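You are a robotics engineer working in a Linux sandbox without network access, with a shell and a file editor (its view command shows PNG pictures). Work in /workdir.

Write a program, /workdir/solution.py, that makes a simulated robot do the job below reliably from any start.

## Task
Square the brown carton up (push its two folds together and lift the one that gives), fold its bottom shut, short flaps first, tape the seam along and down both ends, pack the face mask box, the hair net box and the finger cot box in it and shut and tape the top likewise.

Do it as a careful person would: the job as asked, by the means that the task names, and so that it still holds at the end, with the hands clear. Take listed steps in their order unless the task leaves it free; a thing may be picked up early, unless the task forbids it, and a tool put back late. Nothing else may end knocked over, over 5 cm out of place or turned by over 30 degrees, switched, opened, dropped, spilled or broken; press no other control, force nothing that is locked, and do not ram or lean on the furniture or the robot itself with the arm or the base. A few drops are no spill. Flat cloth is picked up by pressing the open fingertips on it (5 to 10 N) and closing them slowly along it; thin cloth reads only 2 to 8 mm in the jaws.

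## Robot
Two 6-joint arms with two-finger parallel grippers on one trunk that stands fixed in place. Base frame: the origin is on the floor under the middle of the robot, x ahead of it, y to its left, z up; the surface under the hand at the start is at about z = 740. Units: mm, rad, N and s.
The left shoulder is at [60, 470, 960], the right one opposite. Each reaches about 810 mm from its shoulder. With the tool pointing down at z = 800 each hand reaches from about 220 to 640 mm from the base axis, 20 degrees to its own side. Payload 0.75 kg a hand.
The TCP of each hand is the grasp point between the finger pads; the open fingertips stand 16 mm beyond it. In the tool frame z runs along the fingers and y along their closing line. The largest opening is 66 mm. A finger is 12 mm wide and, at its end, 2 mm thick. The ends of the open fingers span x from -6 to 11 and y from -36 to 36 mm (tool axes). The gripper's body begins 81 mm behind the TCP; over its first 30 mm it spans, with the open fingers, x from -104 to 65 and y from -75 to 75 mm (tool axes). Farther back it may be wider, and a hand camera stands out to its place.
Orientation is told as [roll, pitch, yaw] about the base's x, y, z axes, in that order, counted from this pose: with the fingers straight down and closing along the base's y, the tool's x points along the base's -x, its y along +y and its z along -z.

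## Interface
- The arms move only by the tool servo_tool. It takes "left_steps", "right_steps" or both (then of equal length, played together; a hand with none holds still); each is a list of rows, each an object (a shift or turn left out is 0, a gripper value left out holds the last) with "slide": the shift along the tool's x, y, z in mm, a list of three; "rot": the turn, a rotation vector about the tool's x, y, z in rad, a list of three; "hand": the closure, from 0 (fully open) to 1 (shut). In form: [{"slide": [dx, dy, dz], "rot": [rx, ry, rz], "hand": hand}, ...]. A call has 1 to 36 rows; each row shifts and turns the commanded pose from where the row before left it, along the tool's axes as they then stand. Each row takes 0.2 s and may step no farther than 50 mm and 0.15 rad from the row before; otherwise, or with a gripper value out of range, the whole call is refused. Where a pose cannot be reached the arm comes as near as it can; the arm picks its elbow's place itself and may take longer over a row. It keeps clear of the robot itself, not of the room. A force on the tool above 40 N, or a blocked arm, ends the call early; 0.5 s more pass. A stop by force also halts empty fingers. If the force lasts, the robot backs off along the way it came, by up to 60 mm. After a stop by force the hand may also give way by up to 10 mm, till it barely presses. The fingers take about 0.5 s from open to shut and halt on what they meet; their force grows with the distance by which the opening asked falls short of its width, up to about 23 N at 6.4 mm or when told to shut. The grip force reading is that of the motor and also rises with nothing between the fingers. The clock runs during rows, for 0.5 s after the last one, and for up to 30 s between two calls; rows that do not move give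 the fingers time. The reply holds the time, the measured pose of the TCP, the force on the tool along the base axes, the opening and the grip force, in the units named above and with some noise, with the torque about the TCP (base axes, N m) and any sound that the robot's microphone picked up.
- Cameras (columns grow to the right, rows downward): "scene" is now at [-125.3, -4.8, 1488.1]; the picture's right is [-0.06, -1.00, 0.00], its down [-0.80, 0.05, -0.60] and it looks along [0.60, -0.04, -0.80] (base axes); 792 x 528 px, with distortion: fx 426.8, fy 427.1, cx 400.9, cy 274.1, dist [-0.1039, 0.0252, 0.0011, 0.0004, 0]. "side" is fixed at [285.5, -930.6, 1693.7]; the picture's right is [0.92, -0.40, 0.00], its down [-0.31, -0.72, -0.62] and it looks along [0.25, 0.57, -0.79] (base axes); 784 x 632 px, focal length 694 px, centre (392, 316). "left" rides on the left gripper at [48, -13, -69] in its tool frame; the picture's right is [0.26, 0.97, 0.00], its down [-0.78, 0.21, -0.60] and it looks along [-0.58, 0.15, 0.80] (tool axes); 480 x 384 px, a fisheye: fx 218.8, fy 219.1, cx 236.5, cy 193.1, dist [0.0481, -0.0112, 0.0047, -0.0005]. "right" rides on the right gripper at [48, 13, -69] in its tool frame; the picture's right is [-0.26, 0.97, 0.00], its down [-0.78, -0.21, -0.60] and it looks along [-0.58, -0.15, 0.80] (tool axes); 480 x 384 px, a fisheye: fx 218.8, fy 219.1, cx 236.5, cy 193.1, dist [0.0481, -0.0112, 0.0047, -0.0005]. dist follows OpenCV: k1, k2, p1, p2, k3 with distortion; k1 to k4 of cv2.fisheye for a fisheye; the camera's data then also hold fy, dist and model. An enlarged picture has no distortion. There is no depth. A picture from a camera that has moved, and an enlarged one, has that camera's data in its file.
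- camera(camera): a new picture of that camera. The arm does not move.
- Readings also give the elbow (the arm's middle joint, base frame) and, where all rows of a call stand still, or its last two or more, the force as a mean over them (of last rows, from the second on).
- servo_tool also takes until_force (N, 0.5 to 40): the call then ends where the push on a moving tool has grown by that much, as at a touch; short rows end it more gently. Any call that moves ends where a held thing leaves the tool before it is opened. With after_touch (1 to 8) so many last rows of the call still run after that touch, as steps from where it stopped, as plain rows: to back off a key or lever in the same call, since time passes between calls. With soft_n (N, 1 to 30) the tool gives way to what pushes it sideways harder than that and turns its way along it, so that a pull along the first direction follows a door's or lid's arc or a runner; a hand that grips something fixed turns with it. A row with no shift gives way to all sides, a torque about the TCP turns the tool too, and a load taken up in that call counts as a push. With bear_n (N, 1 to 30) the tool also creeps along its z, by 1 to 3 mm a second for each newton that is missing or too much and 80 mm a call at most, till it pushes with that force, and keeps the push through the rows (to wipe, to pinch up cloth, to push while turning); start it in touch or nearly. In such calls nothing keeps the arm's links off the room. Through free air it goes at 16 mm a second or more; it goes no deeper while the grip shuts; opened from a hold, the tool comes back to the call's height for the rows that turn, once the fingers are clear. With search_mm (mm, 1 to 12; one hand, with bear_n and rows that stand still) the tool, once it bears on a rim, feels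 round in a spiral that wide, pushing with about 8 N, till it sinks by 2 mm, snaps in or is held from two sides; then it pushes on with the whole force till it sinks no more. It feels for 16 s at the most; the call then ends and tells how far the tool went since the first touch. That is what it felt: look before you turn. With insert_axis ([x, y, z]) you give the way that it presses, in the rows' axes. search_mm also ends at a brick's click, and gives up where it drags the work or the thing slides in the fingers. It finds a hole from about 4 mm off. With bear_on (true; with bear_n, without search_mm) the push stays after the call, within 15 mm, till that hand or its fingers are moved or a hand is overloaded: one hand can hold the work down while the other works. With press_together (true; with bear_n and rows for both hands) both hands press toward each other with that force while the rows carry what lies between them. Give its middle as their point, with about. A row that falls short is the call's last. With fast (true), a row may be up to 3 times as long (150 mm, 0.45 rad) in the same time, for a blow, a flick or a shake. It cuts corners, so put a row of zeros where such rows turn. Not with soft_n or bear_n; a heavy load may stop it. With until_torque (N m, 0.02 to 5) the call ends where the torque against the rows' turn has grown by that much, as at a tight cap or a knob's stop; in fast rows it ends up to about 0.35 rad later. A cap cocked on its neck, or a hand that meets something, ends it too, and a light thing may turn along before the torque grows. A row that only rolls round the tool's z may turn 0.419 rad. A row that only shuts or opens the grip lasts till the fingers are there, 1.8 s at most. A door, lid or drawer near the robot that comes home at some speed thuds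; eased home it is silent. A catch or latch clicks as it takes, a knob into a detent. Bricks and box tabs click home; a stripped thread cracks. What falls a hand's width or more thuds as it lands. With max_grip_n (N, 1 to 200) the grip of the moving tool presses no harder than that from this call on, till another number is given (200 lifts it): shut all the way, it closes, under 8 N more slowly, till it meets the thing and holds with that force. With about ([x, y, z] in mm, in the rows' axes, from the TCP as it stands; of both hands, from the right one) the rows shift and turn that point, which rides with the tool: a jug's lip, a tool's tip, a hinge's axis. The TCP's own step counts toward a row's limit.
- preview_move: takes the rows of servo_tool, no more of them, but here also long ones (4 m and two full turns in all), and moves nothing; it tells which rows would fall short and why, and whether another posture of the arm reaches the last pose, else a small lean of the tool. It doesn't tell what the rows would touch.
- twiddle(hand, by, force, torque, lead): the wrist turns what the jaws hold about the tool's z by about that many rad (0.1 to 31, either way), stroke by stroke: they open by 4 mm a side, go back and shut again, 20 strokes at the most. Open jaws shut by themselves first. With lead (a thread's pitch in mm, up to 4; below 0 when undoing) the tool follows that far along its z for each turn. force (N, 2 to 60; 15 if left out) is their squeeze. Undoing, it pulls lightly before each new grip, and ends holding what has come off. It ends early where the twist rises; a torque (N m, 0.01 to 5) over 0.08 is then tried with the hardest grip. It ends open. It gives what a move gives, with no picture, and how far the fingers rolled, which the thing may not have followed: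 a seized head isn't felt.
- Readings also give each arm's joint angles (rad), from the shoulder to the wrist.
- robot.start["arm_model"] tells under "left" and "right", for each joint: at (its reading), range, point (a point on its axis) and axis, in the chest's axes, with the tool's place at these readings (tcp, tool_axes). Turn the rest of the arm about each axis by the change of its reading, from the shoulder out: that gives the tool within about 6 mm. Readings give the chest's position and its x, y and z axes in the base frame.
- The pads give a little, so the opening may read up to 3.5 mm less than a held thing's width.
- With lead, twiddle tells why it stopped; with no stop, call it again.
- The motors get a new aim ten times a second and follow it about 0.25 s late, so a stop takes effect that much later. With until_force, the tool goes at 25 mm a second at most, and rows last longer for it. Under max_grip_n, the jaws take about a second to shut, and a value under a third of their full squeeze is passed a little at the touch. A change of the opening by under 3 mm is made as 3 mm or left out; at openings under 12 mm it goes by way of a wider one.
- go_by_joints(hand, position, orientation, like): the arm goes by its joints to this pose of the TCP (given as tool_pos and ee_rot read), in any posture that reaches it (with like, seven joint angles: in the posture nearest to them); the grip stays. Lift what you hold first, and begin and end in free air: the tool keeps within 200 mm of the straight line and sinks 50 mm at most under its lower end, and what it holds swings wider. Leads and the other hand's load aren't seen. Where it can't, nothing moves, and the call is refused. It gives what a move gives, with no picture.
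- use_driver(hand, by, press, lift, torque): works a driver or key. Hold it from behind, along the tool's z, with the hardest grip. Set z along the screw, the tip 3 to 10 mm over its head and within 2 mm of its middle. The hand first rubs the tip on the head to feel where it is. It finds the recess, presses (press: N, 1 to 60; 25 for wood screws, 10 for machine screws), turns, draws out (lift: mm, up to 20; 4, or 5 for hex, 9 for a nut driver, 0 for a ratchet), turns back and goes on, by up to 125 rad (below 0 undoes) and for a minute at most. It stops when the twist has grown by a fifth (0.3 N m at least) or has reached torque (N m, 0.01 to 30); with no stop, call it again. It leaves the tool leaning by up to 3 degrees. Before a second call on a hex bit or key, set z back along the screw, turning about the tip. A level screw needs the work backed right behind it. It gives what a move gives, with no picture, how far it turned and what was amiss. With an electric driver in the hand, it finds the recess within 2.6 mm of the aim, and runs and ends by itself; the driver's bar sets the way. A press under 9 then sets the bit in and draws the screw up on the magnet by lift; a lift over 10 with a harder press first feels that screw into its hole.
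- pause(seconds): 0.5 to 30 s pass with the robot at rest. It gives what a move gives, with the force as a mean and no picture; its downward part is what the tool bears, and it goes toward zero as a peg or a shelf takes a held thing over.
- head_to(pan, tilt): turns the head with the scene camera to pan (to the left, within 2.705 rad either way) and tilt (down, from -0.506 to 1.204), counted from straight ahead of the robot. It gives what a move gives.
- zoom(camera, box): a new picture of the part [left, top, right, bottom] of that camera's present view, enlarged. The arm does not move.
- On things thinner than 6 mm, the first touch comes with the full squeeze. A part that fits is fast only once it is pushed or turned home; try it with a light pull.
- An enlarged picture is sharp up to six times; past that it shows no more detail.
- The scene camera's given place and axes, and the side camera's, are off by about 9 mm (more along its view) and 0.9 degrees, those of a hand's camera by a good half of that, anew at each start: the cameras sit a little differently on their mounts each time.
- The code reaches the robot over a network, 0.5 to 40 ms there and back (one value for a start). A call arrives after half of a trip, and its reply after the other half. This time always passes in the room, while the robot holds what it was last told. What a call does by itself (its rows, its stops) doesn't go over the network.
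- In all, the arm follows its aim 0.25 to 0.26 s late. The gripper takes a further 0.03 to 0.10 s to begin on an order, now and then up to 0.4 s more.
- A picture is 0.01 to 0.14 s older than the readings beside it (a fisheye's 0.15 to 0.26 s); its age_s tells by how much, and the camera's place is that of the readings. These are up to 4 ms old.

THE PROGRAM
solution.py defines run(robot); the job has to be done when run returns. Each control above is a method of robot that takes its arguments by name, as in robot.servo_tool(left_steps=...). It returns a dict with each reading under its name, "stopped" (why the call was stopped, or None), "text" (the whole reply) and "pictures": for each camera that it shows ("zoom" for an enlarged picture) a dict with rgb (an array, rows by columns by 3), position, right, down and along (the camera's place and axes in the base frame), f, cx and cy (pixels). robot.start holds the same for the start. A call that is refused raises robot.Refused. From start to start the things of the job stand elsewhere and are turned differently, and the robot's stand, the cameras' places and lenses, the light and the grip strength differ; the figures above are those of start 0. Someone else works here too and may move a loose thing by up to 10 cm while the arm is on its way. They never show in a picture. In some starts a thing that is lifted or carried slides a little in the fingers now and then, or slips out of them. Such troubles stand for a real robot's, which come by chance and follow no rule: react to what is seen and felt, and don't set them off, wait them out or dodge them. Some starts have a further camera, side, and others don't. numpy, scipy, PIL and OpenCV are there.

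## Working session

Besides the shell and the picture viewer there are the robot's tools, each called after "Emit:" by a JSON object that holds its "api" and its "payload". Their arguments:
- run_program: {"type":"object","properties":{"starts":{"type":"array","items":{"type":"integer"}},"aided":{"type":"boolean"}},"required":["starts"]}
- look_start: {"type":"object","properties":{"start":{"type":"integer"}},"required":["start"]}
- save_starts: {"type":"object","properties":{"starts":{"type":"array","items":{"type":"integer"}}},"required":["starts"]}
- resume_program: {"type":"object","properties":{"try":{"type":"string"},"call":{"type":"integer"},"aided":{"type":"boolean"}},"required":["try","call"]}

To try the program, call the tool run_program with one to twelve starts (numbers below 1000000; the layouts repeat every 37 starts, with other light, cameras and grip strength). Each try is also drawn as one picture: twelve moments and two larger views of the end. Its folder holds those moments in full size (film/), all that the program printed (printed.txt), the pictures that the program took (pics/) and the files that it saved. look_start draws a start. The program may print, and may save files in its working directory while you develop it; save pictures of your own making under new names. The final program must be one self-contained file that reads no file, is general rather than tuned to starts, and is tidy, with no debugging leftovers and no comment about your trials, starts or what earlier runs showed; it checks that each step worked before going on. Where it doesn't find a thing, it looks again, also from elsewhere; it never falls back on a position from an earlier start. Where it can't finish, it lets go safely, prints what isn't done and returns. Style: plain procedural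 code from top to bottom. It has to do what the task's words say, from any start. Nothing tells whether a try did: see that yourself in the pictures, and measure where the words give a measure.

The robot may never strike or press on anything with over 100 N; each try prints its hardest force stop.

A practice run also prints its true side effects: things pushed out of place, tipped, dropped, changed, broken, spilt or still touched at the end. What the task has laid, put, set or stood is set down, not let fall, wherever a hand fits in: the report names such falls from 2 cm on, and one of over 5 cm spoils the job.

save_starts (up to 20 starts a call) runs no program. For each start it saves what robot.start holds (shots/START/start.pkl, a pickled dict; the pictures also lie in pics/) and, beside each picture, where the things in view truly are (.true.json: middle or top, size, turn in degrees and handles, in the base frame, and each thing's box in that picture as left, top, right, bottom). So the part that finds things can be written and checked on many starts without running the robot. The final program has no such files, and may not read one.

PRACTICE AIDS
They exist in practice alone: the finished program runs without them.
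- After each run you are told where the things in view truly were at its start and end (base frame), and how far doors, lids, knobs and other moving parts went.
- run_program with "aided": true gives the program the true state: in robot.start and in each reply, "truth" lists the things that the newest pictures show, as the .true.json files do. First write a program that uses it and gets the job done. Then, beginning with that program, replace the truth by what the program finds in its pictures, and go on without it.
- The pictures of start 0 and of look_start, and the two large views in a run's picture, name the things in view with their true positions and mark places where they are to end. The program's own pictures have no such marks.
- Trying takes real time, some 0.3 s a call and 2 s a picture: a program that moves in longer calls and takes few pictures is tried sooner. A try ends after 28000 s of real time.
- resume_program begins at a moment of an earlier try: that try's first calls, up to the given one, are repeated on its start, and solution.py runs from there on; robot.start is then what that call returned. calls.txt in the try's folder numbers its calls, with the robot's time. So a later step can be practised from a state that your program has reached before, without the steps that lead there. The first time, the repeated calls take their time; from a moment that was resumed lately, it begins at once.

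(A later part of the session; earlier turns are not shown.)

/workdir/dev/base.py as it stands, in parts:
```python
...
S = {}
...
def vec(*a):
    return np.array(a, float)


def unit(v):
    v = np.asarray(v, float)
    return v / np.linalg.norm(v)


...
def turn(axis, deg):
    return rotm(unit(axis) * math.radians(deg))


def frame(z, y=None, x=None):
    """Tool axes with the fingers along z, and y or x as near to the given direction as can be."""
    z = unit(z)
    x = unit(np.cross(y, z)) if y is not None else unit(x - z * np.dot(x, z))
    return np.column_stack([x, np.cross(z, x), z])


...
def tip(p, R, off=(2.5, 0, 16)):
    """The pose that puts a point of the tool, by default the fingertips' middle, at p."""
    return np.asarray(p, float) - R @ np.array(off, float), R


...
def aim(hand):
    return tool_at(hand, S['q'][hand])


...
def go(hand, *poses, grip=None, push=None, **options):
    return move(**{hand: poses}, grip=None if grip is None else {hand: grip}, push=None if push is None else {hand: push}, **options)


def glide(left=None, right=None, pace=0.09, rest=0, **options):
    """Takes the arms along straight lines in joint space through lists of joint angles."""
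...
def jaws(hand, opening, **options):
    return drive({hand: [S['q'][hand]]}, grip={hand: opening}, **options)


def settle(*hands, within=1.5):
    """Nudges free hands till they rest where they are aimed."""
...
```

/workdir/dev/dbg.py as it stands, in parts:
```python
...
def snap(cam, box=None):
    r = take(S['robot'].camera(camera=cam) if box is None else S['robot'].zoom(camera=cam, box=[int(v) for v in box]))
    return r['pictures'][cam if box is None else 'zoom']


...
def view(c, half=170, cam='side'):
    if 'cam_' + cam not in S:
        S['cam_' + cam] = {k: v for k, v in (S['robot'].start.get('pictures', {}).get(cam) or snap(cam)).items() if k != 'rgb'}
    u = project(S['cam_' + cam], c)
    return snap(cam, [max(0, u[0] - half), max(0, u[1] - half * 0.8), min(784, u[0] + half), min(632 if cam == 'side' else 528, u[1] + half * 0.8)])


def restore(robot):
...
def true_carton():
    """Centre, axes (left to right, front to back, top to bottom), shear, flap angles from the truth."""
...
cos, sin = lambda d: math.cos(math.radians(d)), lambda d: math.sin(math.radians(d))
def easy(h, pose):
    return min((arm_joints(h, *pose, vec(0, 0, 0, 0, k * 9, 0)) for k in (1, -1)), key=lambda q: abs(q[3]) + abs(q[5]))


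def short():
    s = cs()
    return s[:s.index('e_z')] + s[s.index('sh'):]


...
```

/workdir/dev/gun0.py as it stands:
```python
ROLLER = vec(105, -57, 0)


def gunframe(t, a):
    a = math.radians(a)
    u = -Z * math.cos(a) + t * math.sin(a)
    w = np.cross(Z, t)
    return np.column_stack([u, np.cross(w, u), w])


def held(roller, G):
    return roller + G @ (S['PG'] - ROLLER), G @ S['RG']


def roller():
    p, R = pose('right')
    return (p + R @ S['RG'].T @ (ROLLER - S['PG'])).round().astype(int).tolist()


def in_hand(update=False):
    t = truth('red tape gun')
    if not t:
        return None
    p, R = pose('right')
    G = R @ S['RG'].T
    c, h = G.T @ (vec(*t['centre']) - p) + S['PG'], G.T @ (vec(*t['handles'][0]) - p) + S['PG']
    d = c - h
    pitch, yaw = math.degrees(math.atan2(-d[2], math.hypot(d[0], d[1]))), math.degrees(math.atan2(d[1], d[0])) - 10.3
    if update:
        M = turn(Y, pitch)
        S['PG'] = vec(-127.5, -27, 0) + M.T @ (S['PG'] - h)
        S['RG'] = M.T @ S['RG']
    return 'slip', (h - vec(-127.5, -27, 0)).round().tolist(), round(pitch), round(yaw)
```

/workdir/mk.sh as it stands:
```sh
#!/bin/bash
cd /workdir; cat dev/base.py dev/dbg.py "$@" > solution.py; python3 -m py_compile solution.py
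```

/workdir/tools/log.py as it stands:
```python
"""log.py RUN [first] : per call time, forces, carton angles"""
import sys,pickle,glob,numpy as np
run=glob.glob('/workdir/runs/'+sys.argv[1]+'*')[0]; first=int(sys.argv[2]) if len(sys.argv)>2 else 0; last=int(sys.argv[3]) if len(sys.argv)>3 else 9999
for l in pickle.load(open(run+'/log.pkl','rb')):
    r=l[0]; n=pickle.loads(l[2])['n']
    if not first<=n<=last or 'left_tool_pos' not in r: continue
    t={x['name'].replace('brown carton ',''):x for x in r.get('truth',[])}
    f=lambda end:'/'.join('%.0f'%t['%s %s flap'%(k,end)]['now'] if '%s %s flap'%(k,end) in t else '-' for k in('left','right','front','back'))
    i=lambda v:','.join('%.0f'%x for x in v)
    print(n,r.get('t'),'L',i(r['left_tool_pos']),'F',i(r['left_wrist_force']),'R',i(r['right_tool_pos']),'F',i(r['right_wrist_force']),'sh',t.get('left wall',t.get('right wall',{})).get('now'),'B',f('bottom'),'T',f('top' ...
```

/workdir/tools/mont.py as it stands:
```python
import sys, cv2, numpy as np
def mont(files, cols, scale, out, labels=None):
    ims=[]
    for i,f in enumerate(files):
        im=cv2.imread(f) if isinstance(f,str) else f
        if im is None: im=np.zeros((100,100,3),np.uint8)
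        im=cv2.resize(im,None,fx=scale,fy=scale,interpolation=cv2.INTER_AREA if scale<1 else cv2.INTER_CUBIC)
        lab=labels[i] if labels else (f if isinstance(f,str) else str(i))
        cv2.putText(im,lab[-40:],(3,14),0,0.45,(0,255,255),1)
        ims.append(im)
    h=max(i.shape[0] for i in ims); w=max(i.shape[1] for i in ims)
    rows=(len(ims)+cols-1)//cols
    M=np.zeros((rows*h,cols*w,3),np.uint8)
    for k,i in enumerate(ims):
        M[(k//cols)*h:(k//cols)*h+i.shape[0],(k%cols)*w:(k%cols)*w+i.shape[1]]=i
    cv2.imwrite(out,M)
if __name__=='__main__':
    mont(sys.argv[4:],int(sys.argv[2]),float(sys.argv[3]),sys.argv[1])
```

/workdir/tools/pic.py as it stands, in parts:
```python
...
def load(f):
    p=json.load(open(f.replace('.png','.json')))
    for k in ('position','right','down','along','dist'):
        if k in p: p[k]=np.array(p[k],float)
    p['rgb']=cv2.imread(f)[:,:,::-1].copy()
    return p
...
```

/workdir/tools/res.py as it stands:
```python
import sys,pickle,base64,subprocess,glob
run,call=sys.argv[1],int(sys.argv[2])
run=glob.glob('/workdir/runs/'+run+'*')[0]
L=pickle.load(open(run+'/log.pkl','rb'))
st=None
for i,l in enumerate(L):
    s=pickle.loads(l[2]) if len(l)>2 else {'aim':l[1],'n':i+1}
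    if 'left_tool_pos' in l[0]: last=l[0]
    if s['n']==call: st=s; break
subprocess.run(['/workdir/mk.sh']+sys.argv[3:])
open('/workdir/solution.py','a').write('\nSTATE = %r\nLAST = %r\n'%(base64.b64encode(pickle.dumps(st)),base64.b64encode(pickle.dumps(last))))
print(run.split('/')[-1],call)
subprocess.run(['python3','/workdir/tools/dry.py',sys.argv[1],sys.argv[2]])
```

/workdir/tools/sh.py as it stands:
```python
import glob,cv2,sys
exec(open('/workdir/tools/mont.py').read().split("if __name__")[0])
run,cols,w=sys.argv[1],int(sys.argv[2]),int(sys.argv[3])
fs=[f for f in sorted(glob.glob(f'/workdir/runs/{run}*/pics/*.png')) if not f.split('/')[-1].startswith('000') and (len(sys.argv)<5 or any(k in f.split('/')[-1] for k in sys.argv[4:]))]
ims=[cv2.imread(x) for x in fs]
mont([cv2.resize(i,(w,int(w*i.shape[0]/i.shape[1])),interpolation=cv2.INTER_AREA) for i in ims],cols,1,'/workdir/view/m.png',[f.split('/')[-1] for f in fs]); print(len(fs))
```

```bash
cd /workdir && grep -n "PG\b" dev/e[1-9].py | head -12; cat dev/e7.py; head -30 runs/021_start33/printed.txt; grep -n "^PG\|^RG\|^def gun" -A3 runs/021_start33/solution.py | cut -c1-200 | head -30; ls runs/021_start33/pics runs/02[2-5]*/pics
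```

```text
dev/e6.py:4:    g, R = hub + PG, RG
dev/e6.py:12:    S['load']['right'] = (0.35, RG.T @ -PG)
def test(robot):
    restore(robot)
    look = lambda tag, c=vec(503, -350, 780): (view(c, 70, 'scene'), st('%s %s %s' % (tag, roller(), in_hand()), ['right']))
    G = gunframe(Y, 38)
    glide(right=[arm_joints('right', *held(vec(495, -400, 800), G))], rest=2)
    go('right', held(vec(495, -400, 757), G), step=5, rest=2); look('down')
    G = gunframe(Y, 48)
    go('right', held(vec(495, -400, 757), G), step=5, rest=2); look('48')
    G = gunframe(Y, 38)
    go('right', held(vec(495, -330, 757), G), step=6, rest=2); look('drag')
    go('right', held(vec(495, -320, 820), G), step=6, rest=2); look('up')
    go('left', tip(vec(400, 0, 900), frame((.5, -.9, -1), y=X)), tip(vec(300, 250, 950), frame((.2, -.2, -1), y=X)))
    G = gunframe(-X, -20)
    c = vec(503, -150, 780)
    glide(right=[arm_joints('right', *held(vec(530, -150, 820), G))], rest=2)
    go('right', held(vec(530, -150, 757), G), step=5, rest=2); look('down', c)
    go('right', held(vec(440, -150, 757), G), step=6, rest=2)
    go('right', held(vec(430, -150, 800), G), step=6, rest=2); view(c, 90); st('up')
1 high | r p[447 -613 881] e[4 4 4] r1.1 F[1 1 1] w66
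2 above | r p[447 -613 803] e[5 4 1] r1.1 F[0 -1 3] w66
4 at | r p[448 -614 763] e[5 3 4] r1.0 F[-1 3 2] w66
7 at | r p[442 -617 758] e[0 0 -1] r0.2 F[1 -1 0] w66
8 grip 33.1 | r p[442 -616 758] e[0 1 -1] r0.4 F[1 1 0] w22
('gun', [523.0, -603.0, 769.0], 0.0, 0, 'in hand', array([-33., -14.,  -1.]), array([-127.,  -32.,   -1.]))
10 lift | r p[446 -615 799] e[3 2 2] r1.2 F[2 -2 -6] w22
11 lift | r p[443 -614 906] e[1 3 -1] r1.0 F[0 0 -8] w22
('gun', [524.0, -600.0, 883.0], 0.0, 27, 'in hand', array([-34., -14., -35.]), array([-118.,  -30.,    7.])) [-0.12, 0.44, 0.0]
14 over | r p[515 -372 1069] e[0 2 2] r0.7 F[-1 0 -3] w22
('gun', [531.0, -413.0, 992.0], -38.0, 112, 'in hand', array([-28., -13., -28.]), array([-115.,  -29.,    6.])) [0.27, 0.12, 0.08]
358:RG = frame(vec(math.cos(TH), 0, -math.sin(TH)), y=-Y)
359:PG = vec(-125 + 16 * math.cos(TH), -27, -16 * math.sin(TH))
360-ROLLER = vec(105, -57, 0)
361-
362-
363:def gunframe(t, a):
364-    a = math.radians(a)
365-    u = -Z * math.cos(a) + t * math.sin(a)
366-    w = np.cross(Z, t)
--
374:def gun():
375-    t = truth('red tape gun')
376-    if t:
377-        p, R = pose('right')
runs/021_start33/pics:
000_left.json
000_left.png
000_right.json
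000_right.png
000_scene.json
000_scene.png
000_side.json
000_side.png
004_right.json
004_right.png
011_zoom.json
011_zoom.png
015_zoom.json
015_zoom.png
020_right.json
020_right.png
021_zoom.json
021_zoom.png
022_scene.json
022_scene.png

runs/022_start33/pics:
021_right.json
021_right.png

runs/023_start33/pics:
022_right.json
022_right.png
027_zoom.json
027_zoom.png
029_zoom.json
029_zoom.png
031_zoom.json
031_zoom.png
034_zoom.json
034_zoom.png
036_zoom.json
036_zoom.png
037_scene.json
037_scene.png
039_zoom.json
039_zoom.png
040_left.json
040_left.png

runs/024_start33/pics:
022_right.json
022_right.png
029_scene.json
029_scene.png
030_zoom.json
030_zoom.png
032_zoom.json
032_zoom.png
034_zoom.json
034_zoom.png
037_zoom.json
037_zoom.png
039_zoom.json
039_zoom.png
042_zoom.json
042_zoom.png

runs/025_start33/pics:
043_zoom.json
043_zoom.png
047_zoom.json
047_zoom.png
050_zoom.json
050_zoom.png
052_zoom.json
052_zoom.png
055_zoom.json
055_zoom.png
060_zoom.json
060_zoom.png
064_zoom.json
064_zoom.png
```

```bash
cd /workdir && python3 tools/sh.py 021 3 520 zoom 020_right
```

```text
4
```

View /workdir/view/m.png

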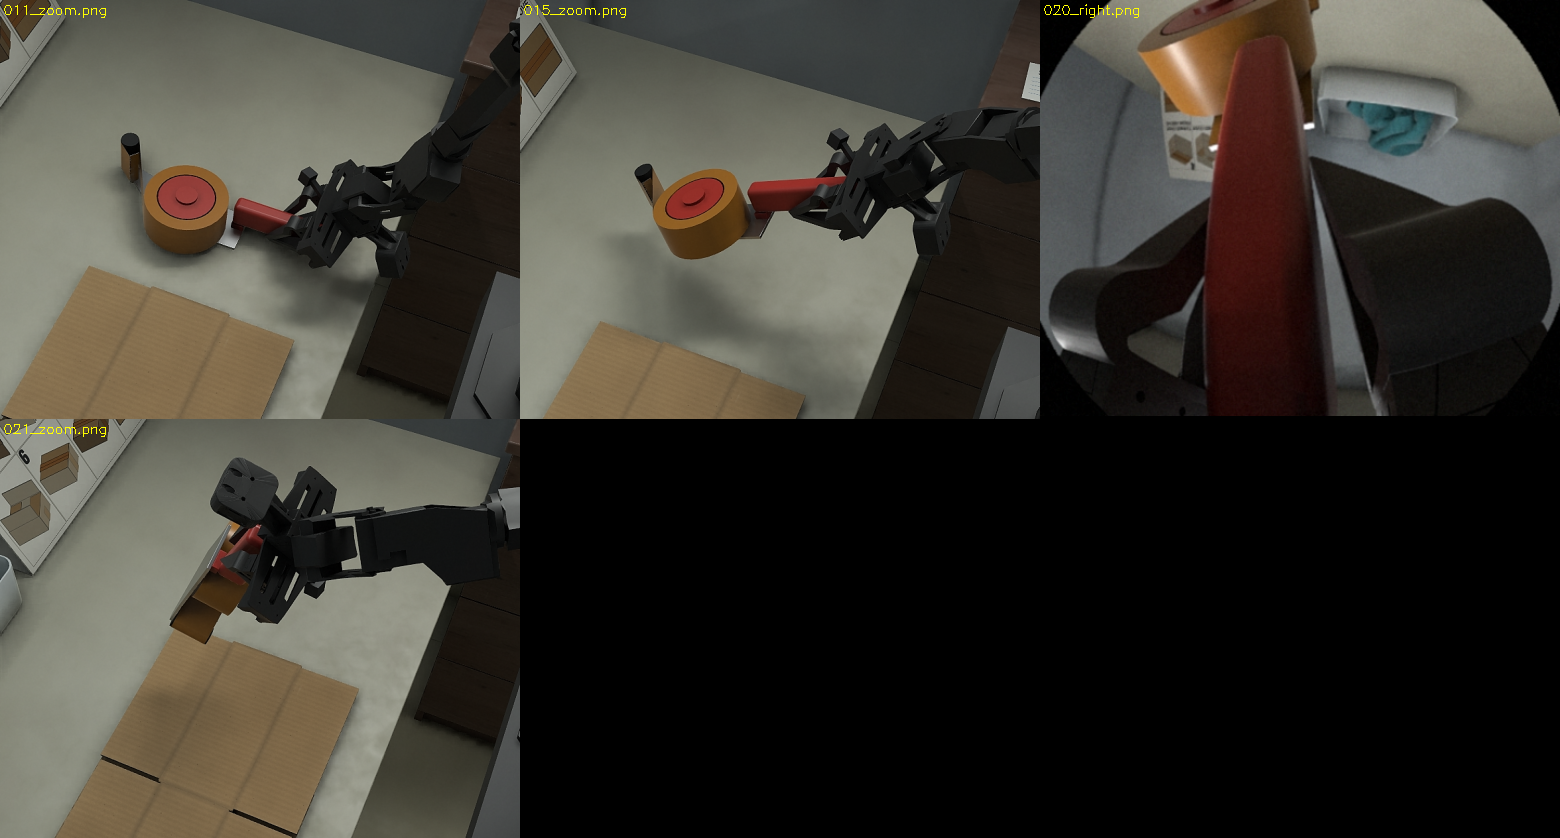

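```bash
cd /workdir && cat > dev/e23.py <<'E'

def test(robot):
    restore(robot)
    c, C, th = true_carton()
    e = unit(C[:, 0] * vec(1, 1, 0)); a = np.cross(Z, e)
    c = c + (e * cos(th) + a * sin(th)) * 85 - a * 85
    def spot(n, phi, r, off):
        H = c + n * 121.75 + Z * 47 if abs(n @ e) > 0.5 else c + n * 86.75 + Z * 51
        return H + (Z * cos(phi) - n * sin(phi)) * r + (n * cos(phi) + Z * sin(phi)) * off
    def lean(n, g):
        return frame(-n * sin(g) - Z * cos(g), x=n)
    def nip(phi, out=0):
        return tip(spot(a, phi, 62, 0) - e * (98 + out), frame(e, x=a * sin(phi) - Z * cos(phi)))
    out = lambda r: tip(spot(a, 43, r, -4) + e * 62, turn(e, 36) @ frame(-Z, x=e))
    go('right', out(10), step=8, spin=0.08, push=Z * 0, grip=40); print('R off', short())
    go('right', out(60), out(120), step=15, rest=1); st('R out ' + short())
    go('left', *[nip(f) for f in (50, 60, 70, 78)], spin=0.08, rest=2); st('rolled ' + short(), ['left'])
    RP = frame(-Z, x=a)
    press = lambda phi, off, up=0: tip(spot(a, phi, 54, off) + e * 25 + Z * up, RP)
    glide(right=[easy('right', press(80, 10, 130))]); go('right', press(80, 15), grip=40); settle('right')
    go('right', press(80, 2), step=6, rest=1, push=-Z * 5); st('R on ' + short(), ['right'])
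    jaws('left', 10); go('left', nip(78, 40), step=10); print('L out', short())
    go('right', press(90, 2), step=6, rest=1, push=-Z * 10); st('R down ' + short(), ['right'])
    def front(phi, off, up=0, out=0):
        return tip(spot(-a, phi, 56, off) + a * 31 - e * (62 + out) + Z * up, lean(-e, 50))
    go('left', nip(60, 80), front(0, 28, 30, 130), front(0, 28, 30, 75), front(0, 28), grip=60); st('L by ' + short(), ['left'])
    for top in (30, 60, 90):
        go('left', *[front(f, 3) for f in (top - 20, top - 10, top)], step=10, rest=1); st('front %d ' % top + short(), ['left'])
    go('left', front(90, 2), rest=2, push=-Z * 16); st('straddle ' + short(), ['left'])
    go('right', press(90, 2, 60), step=10, rest=1, push=Z * 0); st('R away ' + short())
    view(c + Z * 80, 130)
    TH = 62
    S['RG'] = RG = frame(vec(cos(TH), 0, -sin(TH)), y=-Y)
    S['PG'] = PG = vec(-120 + 16 * cos(TH), -27, -12 * sin(TH))
    g = vec(406.5, -540, 769) + PG
    go('right', (vec(380, -380, 1020), RP))
    q = easy('right', (g + 120 * Z, RG)); print(q.round(2)); glide(right=[q], grip={'right': 60})
    go('right', (g + 45 * Z, RG), rest=2); settle('right')
    go('right', (g, RG), step=10, rest=2); settle('right'); jaws('right', 0); st('grip %s' % (in_hand(),), ['right'])
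    S['load']['right'] = (0.45, RG.T @ -PG)
    go('right', (g + 40 * Z, RG), step=8, rest=2); st('lift %s' % (in_hand(),), ['right'])
    go('right', (g + 150 * Z + X * 60, RG), step=15, rest=2); st('lift %s' % (in_hand(),), ['right'])
    view(vec(400, -550, 850), 150)
    print(short())
E
python3 tools/res.py 047 120 dev/gun0.py dev/e23.py
```

```text
dry ok 28 calls 57 s
047_start11 120DRY call 142 right jump [-0.6  -0.12  2.74  1.19  0.29  1.49] [-0.6   0.01  2.76  1.71  0.27  0.94]
```

Emit:
{"api": "resume_program", "payload": {"try": "runs/047_start11", "call": 120, "aided": true}}

```text
start 11: the program ran to its end; ended at 259 s after 38 calls; force stops 0; side effects: carton front bottom is still touched; picture: runs/048_start11/film.png
truly, at the start (base frame, mm): brown carton middle [353.0, -135.0, 742.0], turned -90.0 degrees; face mask box middle [528.0, 151.0, 765.0], turned -90.0 degrees; brown carton inside top [308.0, -135.0, 828.0], turned -90.0 degrees; hair net box middle [440.0, 151.0, 763.0], turned -90.0 degrees; finger cot box middle [354.0, 151.0, 761.0], turned -90.0 degrees; order tray middle [440.0, 151.0, 745.0], turned -90.0 degrees; brown carton back wall middle [353.0, -305.0, 752.0], turned to 178.0 degrees (shut 90.0, open 0.0); brown carton left wall middle [353.0, -100.0, 749.0], turned to 2.0 degrees (shut 90.0, open 0.0); brown carton back top flap middle [447.0, -305.0, 752.0], turned to 0.0 degrees (shut 90.0, open 0.0); brown carton back bottom flap middle [259.0, -305.0, 752.0], turned to 0.0 degrees (shut 90.0, open 0.0); brown carton right wall middle [353.0, -340.0, 745.0], turned to 2.0 degrees (shut 90.0, open 0.0); brown carton front top flap middle [447.0, -135.0, 742.0], turned to 0.0 degrees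 (shut 90.0, open 0.0); brown carton front bottom flap middle [259.0, -135.0, 742.0], turned to 0.0 degrees (shut 90.0, open 0.0); brown carton left top flap middle [443.0, -100.0, 749.0], turned to 0.0 degrees (shut 90.0, open 0.0); brown carton left bottom flap middle [263.0, -100.0, 749.0], turned to 0.0 degrees (shut 90.0, open 0.0); brown carton right top flap middle [443.0, -340.0, 745.0], turned to -0.0 degrees (shut 90.0, open 0.0)
truly, at the end (base frame, mm): brown carton middle [315.0, -156.0, 875.0], turned -88.0 degrees; face mask box middle [528.0, 151.0, 765.0], turned -90.0 degrees; brown carton inside top [401.0, -152.0, 921.0], turned -88.0 degrees; hair net box middle [440.0, 151.0, 763.0], turned -90.0 degrees; finger cot box middle [354.0, 151.0, 761.0], turned -90.0 degrees; brown carton front bottom flap middle [320.0, -154.0, 968.0], turned to 8.6 degrees (shut 90.0, open 0.0); brown carton left bottom flap middle [397.0, -77.0, 923.0], turned to 87.8 degrees (shut 90.0, open 0.0); brown carton left wall middle [399.0, -35.0, 874.0], turned to 87.7 degrees (shut 90.0, open 0.0); brown carton back bottom flap middle [453.0, -157.0, 954.0], turned to 52.8 degrees (shut 90.0, open 0.0); brown carton right bottom flap middle [405.0, -234.0, 926.0], turned to 88.9 degrees (shut 90.0, open 0.0); brown carton back wall middle [489.0, -157.0, 878.0], turned to 92.3 degrees (shut 90.0, open 0.0); brown carton front top flap middle [303.0, -158.0, 783.0], turned to -19.8 degrees (shut 90.0, open 0.0); brown carton left top flap middle [401.0, -36.0, 784.0], turned to 0.1 degrees (shut 90.0, open 0.0); brown carton right wall middle [405.0, -278.0, 879.0], turned to 87.7 degrees (shut 90.0, open 0.0); red tape gun middle [373.0, -550.0, 769.0], turned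 0.0 degrees; brown carton back top flap middle [486.0, -159.0, 785.0], turned to 6.2 degrees (shut 90.0, open 0.0)
truly, parts that move: brown carton back wall turns from 90 (shut) to 0 (open) degrees: 178 at the start, 91.9 to 178 on the way, 92.3 at the end; brown carton left wall turns from 90 (shut) to 0 (open) degrees: 2 at the start, 2 to 88.1 on the way, 87.7 at the end; brown carton back top flap turns from 90 (shut) to 0 (open) degrees: 0 at the start, -1.8 to 10.3 on the way, 6.2 at the end; brown carton back bottom flap turns from 90 (shut) to 0 (open) degrees: 0 at the start, 0 to 90.3 on the way, 52.8 at the end; brown carton right wall turns from 90 (shut) to 0 (open) degrees: 2 at the start, 2 to 88.1 on the way, 87.7 at the end; brown carton front top flap turns from 90 (shut) to 0 (open) degrees: 0 at the start, -19.8 to 3.5 on the way, -19.8 at the end; brown carton front bottom flap turns from 90 (shut) to 0 (open) degrees: 0 at the start, -10.8 to 12.6 on the way, 8.6 at the end; brown carton left top flap turns from 90 (shut) to 0 (open) degrees: 0 at the start, 0 to 0.1 on the way, 0.1 at the end
R off c[ 361 -159  876] yaw-88 sh88 B84/104/-1/41 T0/-0/3/-2
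122 R out c[362 -159 877] yaw-88 sh88 B84/103/-1/41 T0/-0/3/-2 | l p[400 -47 977] e[0 -2 3] r0.5 F[-2 3 2] w3 | r p[359 -221 1025] e[1 1 0] r0.3 F[1 0 -4] w40
123 rolled c[365 -159 878] yaw-88 sh88 B88/89/-1/74 T0/-0/-0/-2 | l p[383 -48 948] e[1 -1 7] r0.8 F[1 0 2] w3
130 R on c[365 -158 876] yaw-88 sh88 B88/90/-1/78 T0/-0/1/-1 | r p[397 -186 958] e[2 -1 3] r0.3 F[2 1 11] w40
L out c[ 364 -157  876] yaw-87 sh88 B89/90/-1/79 T0/-0/2/-2
133 R down c[364 -158 876] yaw-87 sh88 B90/90/-1/90 T0/-0/2/-2 | r p[394 -184 946] e[0 1 1] r0.3 F[3 3 11] w39
134 L by c[363 -158 876] yaw-87 sh88 B90/90/-1/90 T0/-0/2/-2 | l p[277 -92 997] e[0 1 1] r0.3 F[-3 6 -1] w60
135 front 30 c[365 -158 876] yaw-88 sh88 B90/90/8/90 T0/-0/1/-1 | l p[310 -100 994] e[-20 -10 4] r1.9 F[-8 8 2] w60
136 front 60 c[368 -159 876] yaw-88 sh88 B90/90/12/90 T0/-0/-0/0 | l p[316 -108 983] e[-35 -18 13] r3.3 F[-10 6 7] w61
137 front 90 c[380 -160 876] yaw-88 sh88 B90/90/13/90 T0/-0/-8/8 | l p[329 -109 977] e[-32 -20 34] r4.1 F[-9 7 17] w61
138 straddle c[384 -162 876] yaw-90 sh88 B90/90/8/90 T0/-0/-8/6 | l p[328 -105 960] e[-32 -16 18] r3.2 F[-5 -4 26] w61
139 R away c[394 -159 876] yaw-89 sh88 B88/90/8/53 T0/-0/-14/10 | l p[336 -102 959] e[-24 -13 17] r2.5 F[-3 -2 25] w60 | r p[394 -186 1002] e[0 -1 -3] r0.9 F[0 0 -3] w40
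[-0.61 -0.35  2.68  0.62  0.47  2.02]
155 grip ('slip', [-17.0, 0.0, -48.0], 3, -1) | r p[309 -567 808] e[15 0 50] r3.2 F[0 1 -1] w0
156 lift ('slip', [-32.0, 4.0, -94.0], 4, -2) | r p[319 -568 855] e[25 -1 57] r4.9 F[0 0 -2] w0
157 lift ('slip', [-96.0, 8.0, -204.0], 4, -2) | r p[374 -567 971] e[20 0 63] r5.2 F[0 -1 -4] w0
c[ 402 -157  877] yaw-88 sh88 B88/89/9/53 T0/-/-20/6
```

```bash
cd /workdir && python3 tools/sh.py 048 2 780 zoom; python3 tools/log.py 048 146 157 | cut -c1-130
```

```text
2
146 245.5 L 327,-97,948 F -3,-1,27 R 294,-566,842 F 0,1,0 sh 87.7 B 88/89/9/53 T 0/-/-20/6
147 246.3 L 327,-97,948 F -3,-2,26 R 294,-566,842 F -0,1,2 sh 87.7 B 88/89/9/53 T 0/-/-20/6
148 247.2 L 327,-97,948 F -4,-0,27 R 293,-568,842 F -1,0,0 sh 87.7 B 88/89/9/53 T 0/-/-20/6
149 248.1 L 327,-97,948 F -3,-1,26 R 293,-568,841 F -0,1,-1 sh 87.7 B 88/89/9/53 T 0/-/-20/6
150 250.1 L 327,-97,948 F -3,0,25 R 315,-569,812 F -2,2,1 sh 87.7 B 88/89/9/53 T 0/-/-20/6
151 251.0 L 327,-97,948 F -4,-1,28 R 313,-568,810 F 2,0,2 sh 87.7 B 88/89/9/53 T 0/-/-20/6
152 251.8 L 327,-97,948 F -4,-1,26 R 312,-567,809 F 1,-0,2 sh 87.7 B 88/89/9/53 T 0/-/-20/6
153 252.7 L 327,-97,948 F -3,-0,26 R 311,-567,809 F 1,1,0 sh 87.7 B 88/89/9/53 T 0/-/-20/6
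154 253.6 L 327,-97,948 F -4,-0,26 R 311,-567,809 F 2,1,-0 sh 87.7 B 88/89/9/53 T 0/-/-20/6
155 254.8 L 327,-97,948 F -4,-0,26 R 309,-566,808 F 0,1,-1 sh 87.7 B 88/89/9/53 T 0/-/-20/6
156 256.7 L 327,-96,948 F -3,-2,26 R 320,-568,855 F 0,-0,-2 sh 87.7 B 88/89/9/53 T 0/-/-20/6
157 259.4 L 328,-96,948 F -3,-2,26 R 374,-567,971 F -0,-1,-4 sh 87.7 B 88/89/9/53 T 0/-/-20/6
```

View /workdir/view/m.png

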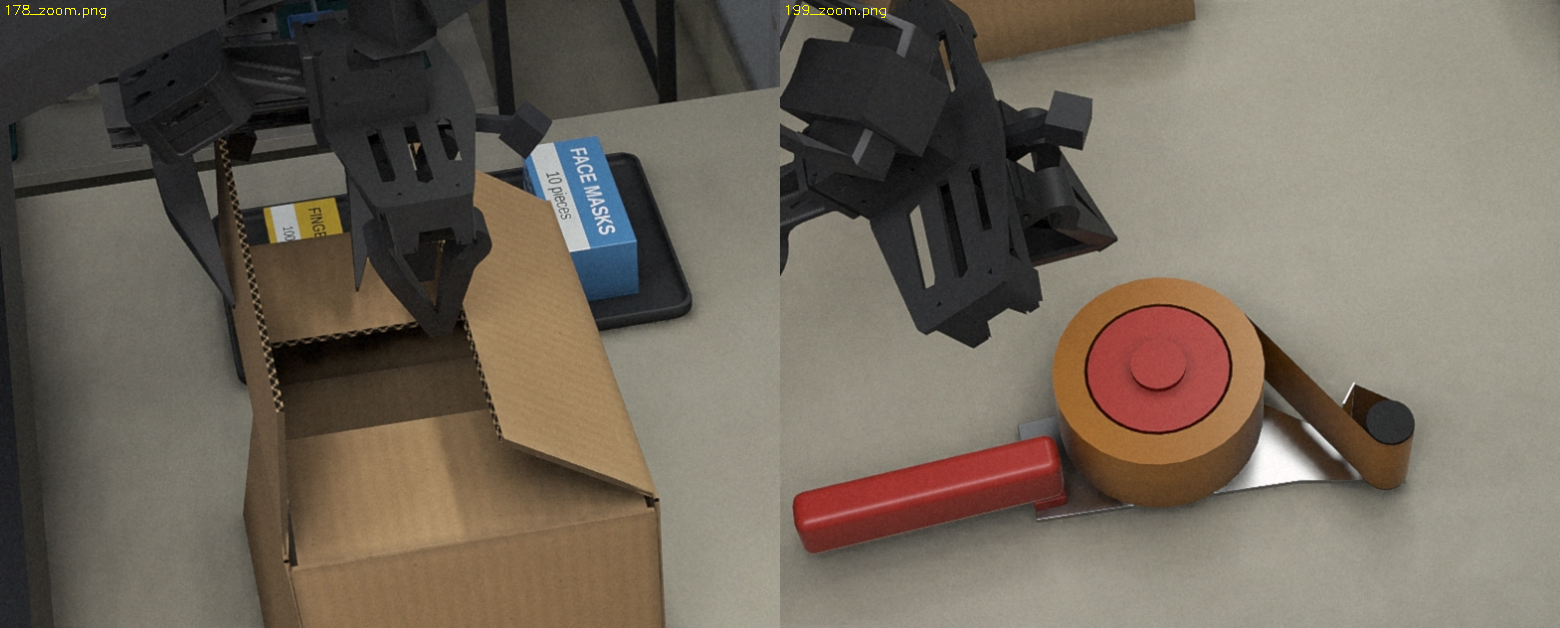

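```bash
cd /workdir && ls runs/048_start11/film; python3 tools/log.py 048 134 139 | cut -c1-130; python3 - <<'E'
import pickle
for l in pickle.load(open('/workdir/runs/048_start11/log.pkl','rb')):
    n=pickle.loads(l[2])['n']
    if n in (135,137,150): print(n,l[0]['text'][:330].replace('\n',' | '))
    if n in (134,136):
        for t in l[0]['truth']:
            if 'bottom flap' in t['name']: print(t['name'],t['centre'],t['pivot'],t['now'])
E
```

```text
00_175s.png
01_186s.png
02_186s.png
03_196s.png
04_207s.png
05_219s.png
06_219s.png
07_232s.png
08_245s.png
09_259s.png
10_259s.png
11_259s.png
134 217.1 L 263,-88,987 F -3,6,-1 R 396,-185,945 F 1,2,11 sh 87.7 B 90/90/-1/90 T 0/-0/2/-2
135 219.1 L 296,-96,984 F -8,8,2 R 397,-186,945 F 3,1,9 sh 87.7 B 90/90/8/90 T 0/-0/1/-1
136 220.4 L 302,-104,974 F -10,6,7 R 400,-187,945 F 5,-0,9 sh 87.7 B 90/90/12/90 T 0/-0/-0/0
137 221.8 L 313,-107,968 F -9,7,17 R 401,-189,944 F 4,-0,9 sh 87.9 B 90/90/13/90 T 0/-0/-8/8
138 222.9 L 313,-102,951 F -5,-4,26 R 402,-190,944 F 5,-0,8 sh 88.1 B 90/90/8/90 T 0/-0/-8/6
139 224.8 L 321,-100,950 F -3,-2,25 R 396,-187,1002 F 0,-0,-3 sh 87.7 B 88/90/8/53 T 0/-0/-14/10
brown carton back bottom flap [407.0, -159.0, 927.0] [450.0, -157.0, 927.0] 90.2
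brown carton right bottom flap [369.0, -236.0, 923.0] [369.0, -279.0, 923.0] 89.9
brown carton front bottom flap [276.0, -159.0, 970.0] [276.0, -159.0, 927.0] -1.2
brown carton left bottom flap [358.0, -79.0, 923.0] [357.0, -36.0, 923.0] 89.9
135 t: 219.1 | left_tool_pos: [295.7, -96.4, 984.3] | left_ee_rot: [0.026, -0.834, -1.656] | left_wrist_force: [-8.3, 7.6, 1.6] | left_ft_torque: [0.0, 0.09, -0.04] | left_grip_width: 60.4 | left_grasp_force: 2.2 | left_joint angles: [1.045, 0.492, 0.0, 1.342, -2.45, -0.684, 2.136] | left_elbow: [158.0, 302.0, 1196.0] | right_tool_pos: [397.0, -185.8
brown carton back bottom flap [412.0, -161.0, 927.0] [455.0, -160.0, 927.0] 90.3
brown carton front bottom flap [290.0, -159.0, 969.0] [282.0, -159.0, 927.0] 11.8
brown carton right bottom flap [372.0, -238.0, 923.0] [372.0, -281.0, 923.0] 90.0
brown carton left bottom flap [364.0, -81.0, 923.0] [365.0, -38.0, 923.0] 90.0
137 t: 221.8 | left_tool_pos: [313.1, -106.6, 967.5] | left_ee_rot: [0.03, -0.892, -1.674] | left_wrist_force: [-9.3, 7.1, 17.0] | left_ft_torque: [0.25, 0.64, -0.38] | left_grip_width: 61.1 | left_grasp_force: 5.6 | left_joint angles: [1.012, 0.564, 0.0, 1.307, -2.309, -0.661, 1.977] | left_elbow: [171.9, 291.0, 1181.9] | right_tool_pos: [401.4, -18
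150 t: 250.1 | left_tool_pos: [327.4, -96.6, 947.8] | left_ee_rot: [0.003, -0.862, -1.623] | left_wrist_force: [-3.0, 0.0, 25.4] | left_mean force: [-3.67, -0.63, 26.7] | left_ft_torque: [1.52, 0.7, -0.03] | left_grip_width: 60.1 | left_grasp_force: 2.1 | left_joint angles: [0.986, 0.583, 0.0, 1.328, -2.311, -0.654, 1.977] | left_elbow: [179.0, 291.1
```

```bash
cd /workdir && cat > dev/e24.py <<'E'

def test(robot):
    restore(robot)
    c, C, th = true_carton()
    e = unit(C[:, 0] * vec(1, 1, 0)); a = np.cross(Z, e)
    c = c - (e * cos(th) + a * sin(th)) * 85 + a * 85
    def spot(n, phi, r, off):
        H = c + n * 121.75 + Z * 47 if abs(n @ e) > 0.5 else c + n * 86.75 + Z * 51
        return H + (Z * cos(phi) - n * sin(phi)) * r + (n * cos(phi) + Z * sin(phi)) * off
    def lean(n, g):
        return frame(-n * sin(g) - Z * cos(g), x=n)
    def front(phi, off, r=76, out=0):
        return tip(spot(-a, phi, r, off) + a * 31 - e * (90 + out), lean(-e, 70))
    go('left', front(0, 20)); settle('left')
    snap('left')
    for f in (0, 5, 10, 15, 20, 30, 40):
        go('left', front(f, 2), step=5, rest=2); st('f%d %s g%.1f' % (f, short()[-32:], S['last']['left_grasp_force']), ['left'])
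    snap('left'); view(c + Z * 47 - e * 40 - a * 85, 50); view(c + Z * 47 + e * 40 - a * 85, 50)
    view(c + Z * 47 - a * 85, 90, 'scene')
E
python3 tools/res.py 048 134 dev/gun0.py dev/e24.py
```

```text
dry ok 16 calls 13 s
048_start11 134
```

Emit:
{"api": "resume_program", "payload": {"try": "runs/048_start11", "call": 134, "aided": true}}

```text
start 11: the program ran to its end; ended at 230 s after 15 calls; force stops 0; side effects: carton back bottom is still touched; carton front bottom is still touched; picture: runs/049_start11/film.png
truly, at the start (base frame, mm): brown carton middle [353.0, -135.0, 742.0], turned -90.0 degrees; face mask box middle [528.0, 151.0, 765.0], turned -90.0 degrees; brown carton inside top [308.0, -135.0, 828.0], turned -90.0 degrees; hair net box middle [440.0, 151.0, 763.0], turned -90.0 degrees; finger cot box middle [354.0, 151.0, 761.0], turned -90.0 degrees; order tray middle [440.0, 151.0, 745.0], turned -90.0 degrees; brown carton back wall middle [353.0, -305.0, 752.0], turned to 178.0 degrees (shut 90.0, open 0.0); brown carton left wall middle [353.0, -100.0, 749.0], turned to 2.0 degrees (shut 90.0, open 0.0); brown carton back top flap middle [447.0, -305.0, 752.0], turned to 0.0 degrees (shut 90.0, open 0.0); brown carton back bottom flap middle [259.0, -305.0, 752.0], turned to 0.0 degrees (shut 90.0, open 0.0); brown carton right wall middle [353.0, -340.0, 745.0], turned to 2.0 degrees (shut 90.0, open 0.0); brown carton front top flap middle [447.0, -135.0, 742.0], turned to 0.0 degrees (shut 90.0, open 0.0); brown carton front bottom flap middle [259.0, -135.0, 742.0], turned to 0.0 degrees (shut 90.0, open 0.0); brown carton left top flap middle [443.0, -100.0, 749.0], turned to 0.0 degrees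 (shut 90.0, open 0.0); brown carton left bottom flap middle [263.0, -100.0, 749.0], turned to 0.0 degrees (shut 90.0, open 0.0); brown carton right top flap middle [443.0, -340.0, 745.0], turned to -0.0 degrees (shut 90.0, open 0.0)
truly, at the end (base frame, mm): brown carton middle [280.0, -159.0, 876.0], turned -88.0 degrees; face mask box middle [528.0, 151.0, 765.0], turned -90.0 degrees; brown carton inside top [367.0, -156.0, 921.0], turned -88.0 degrees; hair net box middle [440.0, 151.0, 763.0], turned -90.0 degrees; finger cot box middle [354.0, 151.0, 761.0], turned -90.0 degrees; brown carton back bottom flap middle [411.0, -161.0, 927.0], turned to 90.3 degrees (shut 90.0, open 0.0); brown carton right bottom flap middle [371.0, -238.0, 923.0], turned to 90.0 degrees (shut 90.0, open 0.0); brown carton left bottom flap middle [363.0, -80.0, 923.0], turned to 90.0 degrees (shut 90.0, open 0.0); brown carton back wall middle [454.0, -159.0, 876.0], turned to 92.2 degrees (shut 90.0, open 0.0); brown carton front bottom flap middle [295.0, -158.0, 968.0], turned to 19.3 degrees (shut 90.0, open 0.0); brown carton right wall middle [371.0, -281.0, 876.0], turned to 87.8 degrees (shut 90.0, open 0.0); brown carton left wall middle [363.0, -37.0, 876.0], turned to 87.8 degrees (shut 90.0, open 0.0); brown carton back top flap middle [454.0, -159.0, 783.0], turned to -0.3 degrees (shut 90.0, open 0.0); brown carton right top flap middle [371.0, -281.0, 787.0], turned to -0.0 degrees (shut 90.0, open 0.0); brown carton front top flap middle [281.0, -159.0, 783.0], turned to 0.8 degrees (shut 90.0, open 0.0); brown carton left top flap middle [363.0, -37.0, 787.0], turned to 0.0 degrees (shut 90.0, open 0.0)
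truly, parts that move: brown carton back wall turns from 90 (shut) to 0 (open) degrees: 178 at the start, 92.1 to 178 on the way, 92.2 at the end; brown carton left wall turns from 90 (shut) to 0 (open) degrees: 2 at the start, 2 to 87.9 on the way, 87.8 at the end; brown carton back top flap turns from 90 (shut) to 0 (open) degrees: 0 at the start, -1.8 to 0 on the way, -0.3 at the end; brown carton back bottom flap turns from 90 (shut) to 0 (open) degrees: 0 at the start, 0 to 90.3 on the way, 90.3 at the end; brown carton right wall turns from 90 (shut) to 0 (open) degrees: 2 at the start, 2 to 87.9 on the way, 87.8 at the end; brown carton front top flap turns from 90 (shut) to 0 (open) degrees: 0 at the start, -0.4 to 3.5 on the way, 0.8 at the end; brown carton front bottom flap turns from 90 (shut) to 0 (open) degrees: 0 at the start, -10.8 to 19.3 on the way, 19.3 at the end; brown carton left top flap turns from 90 (shut) to 0 (open) degrees: 0 at the start, 0 to 0 on the way, 0 at the end
138 f0 -87 sh88 B90/90/-0/90 T0/-0/2/-2 g0.3 | l p[297 -54 1013] e[-3 -1 1] r0.4 F[-3 4 0] w60
139 f5 w-87 sh88 B90/90/2/90 T0/-0/2/-2 g0.3 | l p[300 -56 1012] e[-6 -3 1] r0.7 F[-4 5 0] w60
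140 f10 w-87 sh88 B90/90/4/90 T0/-0/2/-2 g0.9 | l p[302 -57 1012] e[-11 -4 2] r1.2 F[-5 5 1] w60
141 f15 w-87 sh88 B90/90/6/90 T0/-0/2/-2 g1.4 | l p[307 -58 1011] e[-13 -6 2] r1.5 F[-7 7 1] w60
142 f20 w-87 sh88 B90/90/9/90 T0/-0/2/-1 g2.3 | l p[310 -60 1010] e[-16 -8 3] r1.9 F[-7 6 1] w60
143 f30 -88 sh88 B90/90/13/90 T0/-0/1/-1 g2.7 | l p[318 -61 1008] e[-20 -10 6] r2.6 F[-10 7 2] w60
144 f40 -88 sh88 B90/90/19/90 T0/-0/1/-0 g2.9 | l p[327 -63 1006] e[-22 -13 11] r2.7 F[-9 5 5] w60
```

```bash
cd /workdir
cat > dev/e25.py <<'E'

def test(robot):
    restore(robot)
    c, C, th = true_carton()
    e = unit(C[:, 0] * vec(1, 1, 0)); a = np.cross(Z, e)
    c = c - (e * cos(th) + a * sin(th)) * 85 + a * 85
    def spot(n, phi, r, off):
        H = c + n * 121.75 + Z * 47 if abs(n @ e) > 0.5 else c + n * 86.75 + Z * 51
        return H + (Z * cos(phi) - n * sin(phi)) * r + (n * cos(phi) + Z * sin(phi)) * off
    def lean(n, g):
        return frame(-n * sin(g) - Z * cos(g), x=n)
    def front(phi, off):
        return tip(spot(-a, phi, 64, off) + a * 31 - e * 72, lean(-e, 50))
    go('left', front(0, 6), step=10)
    for top in (10, 30, 50, 70, 90):
        go('left', *[front(f, 2) for f in (top - 10, top)], step=8, rest=1, push=(a * cos(top) - Z * sin(top)) * 6.5); st('front %d ' % top + short(), ['left'])
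    go('left', front(90, 2), rest=2, push=-Z * 16); st('straddle ' + short(), ['left'])
    p, R = aim('right')
    go('right', (p + Z * 60, R), step=10, rest=1, push=Z * 0); st('R away ' + short())
    view(c + Z * 80, 130)
    TH = 72
    S['RG'] = RG = frame(vec(cos(TH), 0, -sin(TH)), y=Y)
    S['PG'] = PG = vec(-120 + 16 * cos(TH), -27, -10 * sin(TH))
    g = vec(406.5, -540, 769) + PG
    go('right', (vec(380, -380, 1020), R))
    q = easy('right', (g + 120 * Z, RG)); print(q.round(2)); glide(right=[q], grip={'right': 60})
    go('right', (g + 45 * Z, RG), rest=2); settle('right')
    go('right', (g, RG), step=10, rest=2); settle('right'); jaws('right', 0); st('grip %s' % (in_hand(),), ['right'])
    S['load']['right'] = (0.45, RG.T @ -PG)
    go('right', (g + 40 * Z, RG), step=8, rest=2); st('lift %s' % (in_hand(),), ['right'])
    go('right', (g + 200 * Z + X * 60, RG), step=15, rest=2); st('lift %s' % (in_hand(),), ['right'])
    view(vec(400, -550, 850), 150)
    print(short())
E
python3 tools/res.py 048 134 dev/gun0.py dev/e25.py
```

```text
dry ok 17 calls 30 s
048_start11 134
```

Emit:
{"api": "resume_program", "payload": {"try": "runs/048_start11", "call": 134, "aided": true}}

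```text
start 11: the program ran to its end; ended at 254 s after 23 calls; force stops 0; side effects: carton back bottom is still touched; carton front bottom is still touched; tape gun is still touched; picture: runs/050_start11/film.png
truly, at the start (base frame, mm): brown carton middle [353.0, -135.0, 742.0], turned -90.0 degrees; face mask box middle [528.0, 151.0, 765.0], turned -90.0 degrees; brown carton inside top [308.0, -135.0, 828.0], turned -90.0 degrees; hair net box middle [440.0, 151.0, 763.0], turned -90.0 degrees; finger cot box middle [354.0, 151.0, 761.0], turned -90.0 degrees; order tray middle [440.0, 151.0, 745.0], turned -90.0 degrees; brown carton back wall middle [353.0, -305.0, 752.0], turned to 178.0 degrees (shut 90.0, open 0.0); brown carton left wall middle [353.0, -100.0, 749.0], turned to 2.0 degrees (shut 90.0, open 0.0); brown carton back top flap middle [447.0, -305.0, 752.0], turned to 0.0 degrees (shut 90.0, open 0.0); brown carton back bottom flap middle [259.0, -305.0, 752.0], turned to 0.0 degrees (shut 90.0, open 0.0); brown carton right wall middle [353.0, -340.0, 745.0], turned to 2.0 degrees (shut 90.0, open 0.0); brown carton front top flap middle [447.0, -135.0, 742.0], turned to 0.0 degrees (shut 90.0, open 0.0); brown carton front bottom flap middle [259.0, -135.0, 742.0], turned to 0.0 degrees (shut 90.0, open 0.0); brown carton left top flap middle [443.0, -100.0, 749.0], turned to 0.0 degrees (shut 90.0, open 0.0); brown carton left bottom flap middle [263.0, -100.0, 749.0], turned to 0.0 degrees (shut 90.0, open 0.0); brown carton right top flap middle [443.0, -340.0, 745.0], turned to -0.0 degrees (shut 90.0, open 0.0)
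truly, at the end (base frame, mm): brown carton middle [282.0, -158.0, 876.0], turned -90.0 degrees; face mask box middle [528.0, 151.0, 765.0], turned -90.0 degrees; brown carton inside top [369.0, -158.0, 921.0], turned -90.0 degrees; hair net box middle [440.0, 151.0, 763.0], turned -90.0 degrees; finger cot box middle [354.0, 151.0, 761.0], turned -90.0 degrees; brown carton left bottom flap middle [368.0, -82.0, 923.0], turned to 90.0 degrees (shut 90.0, open 0.0); brown carton left wall middle [369.0, -39.0, 876.0], turned to 88.0 degrees (shut 90.0, open 0.0); brown carton front bottom flap middle [325.0, -158.0, 927.0], turned to 90.2 degrees (shut 90.0, open 0.0); brown carton back bottom flap middle [413.0, -164.0, 927.0], turned to 90.3 degrees (shut 90.0, open 0.0); red tape gun middle [427.0, -550.0, 917.0], turned 0.0 degrees; brown carton back wall middle [456.0, -164.0, 876.0], turned to 92.0 degrees (shut 90.0, open 0.0); brown carton left top flap middle [369.0, -39.0, 787.0], turned to 0.0 degrees (shut 90.0, open 0.0); brown carton right bottom flap middle [370.0, -240.0, 923.0], turned to 90.0 degrees (shut 90.0, open 0.0); brown carton front top flap middle [284.0, -158.0, 783.0], turned to 1.8 degrees (shut 90.0, open 0.0); brown carton back top flap middle [457.0, -164.0, 783.0], turned to -1.3 degrees (shut 90.0, open 0.0); brown carton right wall middle [369.0, -283.0, 876.0], turned to 88.0 degrees (shut 90.0, open 0.0)
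truly, parts that move: brown carton back wall turns from 90 (shut) to 0 (open) degrees: 178 at the start, 92 to 178 on the way, 92 at the end; brown carton left wall turns from 90 (shut) to 0 (open) degrees: 2 at the start, 2 to 88.1 on the way, 88 at the end; brown carton back top flap turns from 90 (shut) to 0 (open) degrees: 0 at the start, -1.8 to 0.7 on the way, -1.3 at the end; brown carton back bottom flap turns from 90 (shut) to 0 (open) degrees: 0 at the start, 0 to 90.3 on the way, 90.3 at the end; brown carton right wall turns from 90 (shut) to 0 (open) degrees: 2 at the start, 2 to 88.1 on the way, 88 at the end; brown carton front top flap turns from 90 (shut) to 0 (open) degrees: 0 at the start, -0.3 to 2.2 on the way, 1.8 at the end; brown carton front bottom flap turns from 90 (shut) to 0 (open) degrees: 0 at the start, -1.2 to 90.2 on the way, 90.2 at the end; brown carton left top flap turns from 90 (shut) to 0 (open) degrees: 0 at the start, 0 to 0 on the way, 0 at the end
136 front 10 c[367 -159 876] yaw-89 sh88 B90/90/9/90 T0/-0/1/-1 | l p[313 -75 1002] e[1 -1 -1] r0.3 F[-10 6 -1] w60
137 front 30 c[372 -161 876] yaw-90 sh88 B90/90/17/90 T0/-0/-0/1 | l p[330 -75 999] e[-4 -2 3] r0.6 F[-10 7 4] w60
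138 front 50 c[372 -161 876] yaw-90 sh88 B90/90/40/90 T0/-0/-0/1 | l p[349 -75 990] e[-2 -3 7] r0.7 F[-6 4 7] w60
139 front 70 c[371 -161 876] yaw-90 sh88 B90/90/68/90 T0/-0/0/0 | l p[363 -74 967] e[0 -2 4] r0.8 F[-2 0 8] w60
140 front 90 c[371 -161 876] yaw-90 sh88 B90/90/89/90 T0/-0/1/-0 | l p[368 -73 947] e[1 -2 5] r0.7 F[-2 2 11] w60
141 straddle c[371 -161 876] yaw-90 sh88 B90/90/90/90 T0/-0/1/-0 | l p[369 -73 947] e[2 -2 5] r0.7 F[3 -4 18] w60
142 R away c[369 -161 876] yaw-90 sh88 B90/90/90/90 T0/-0/2/-1 | l p[369 -73 946] e[2 -1 5] r0.6 F[2 -3 20] w60 | r p[395 -186 1001] e[1 0 -4] r1.0 F[-1 0 -3] w40
[-0.52 -0.3   2.58  0.27  0.61 -0.72]
154 grip ('slip', [3.0, -2.0, 1.0], 0, 2) | r p[290 -568 758] e[-2 -1 -1] r0.6 F[-2 1 3] w21
155 lift ('slip', [6.0, -1.0, 3.0], 11, 1) | r p[291 -568 801] e[-1 -1 2] r0.5 F[0 1 -5] w21
156 lift ('slip', [15.0, -1.0, 7.0], 35, 3) | r p[349 -567 956] e[-2 0 -3] r0.7 F[-1 -1 -7] w21
c[ 369 -161  876] yaw-90 sh88 B90/90/90/90 T0/-/2/-1
```

```bash
cd /workdir; python3 tools/sh.py 050 2 700 zoom
```

```text
2
```

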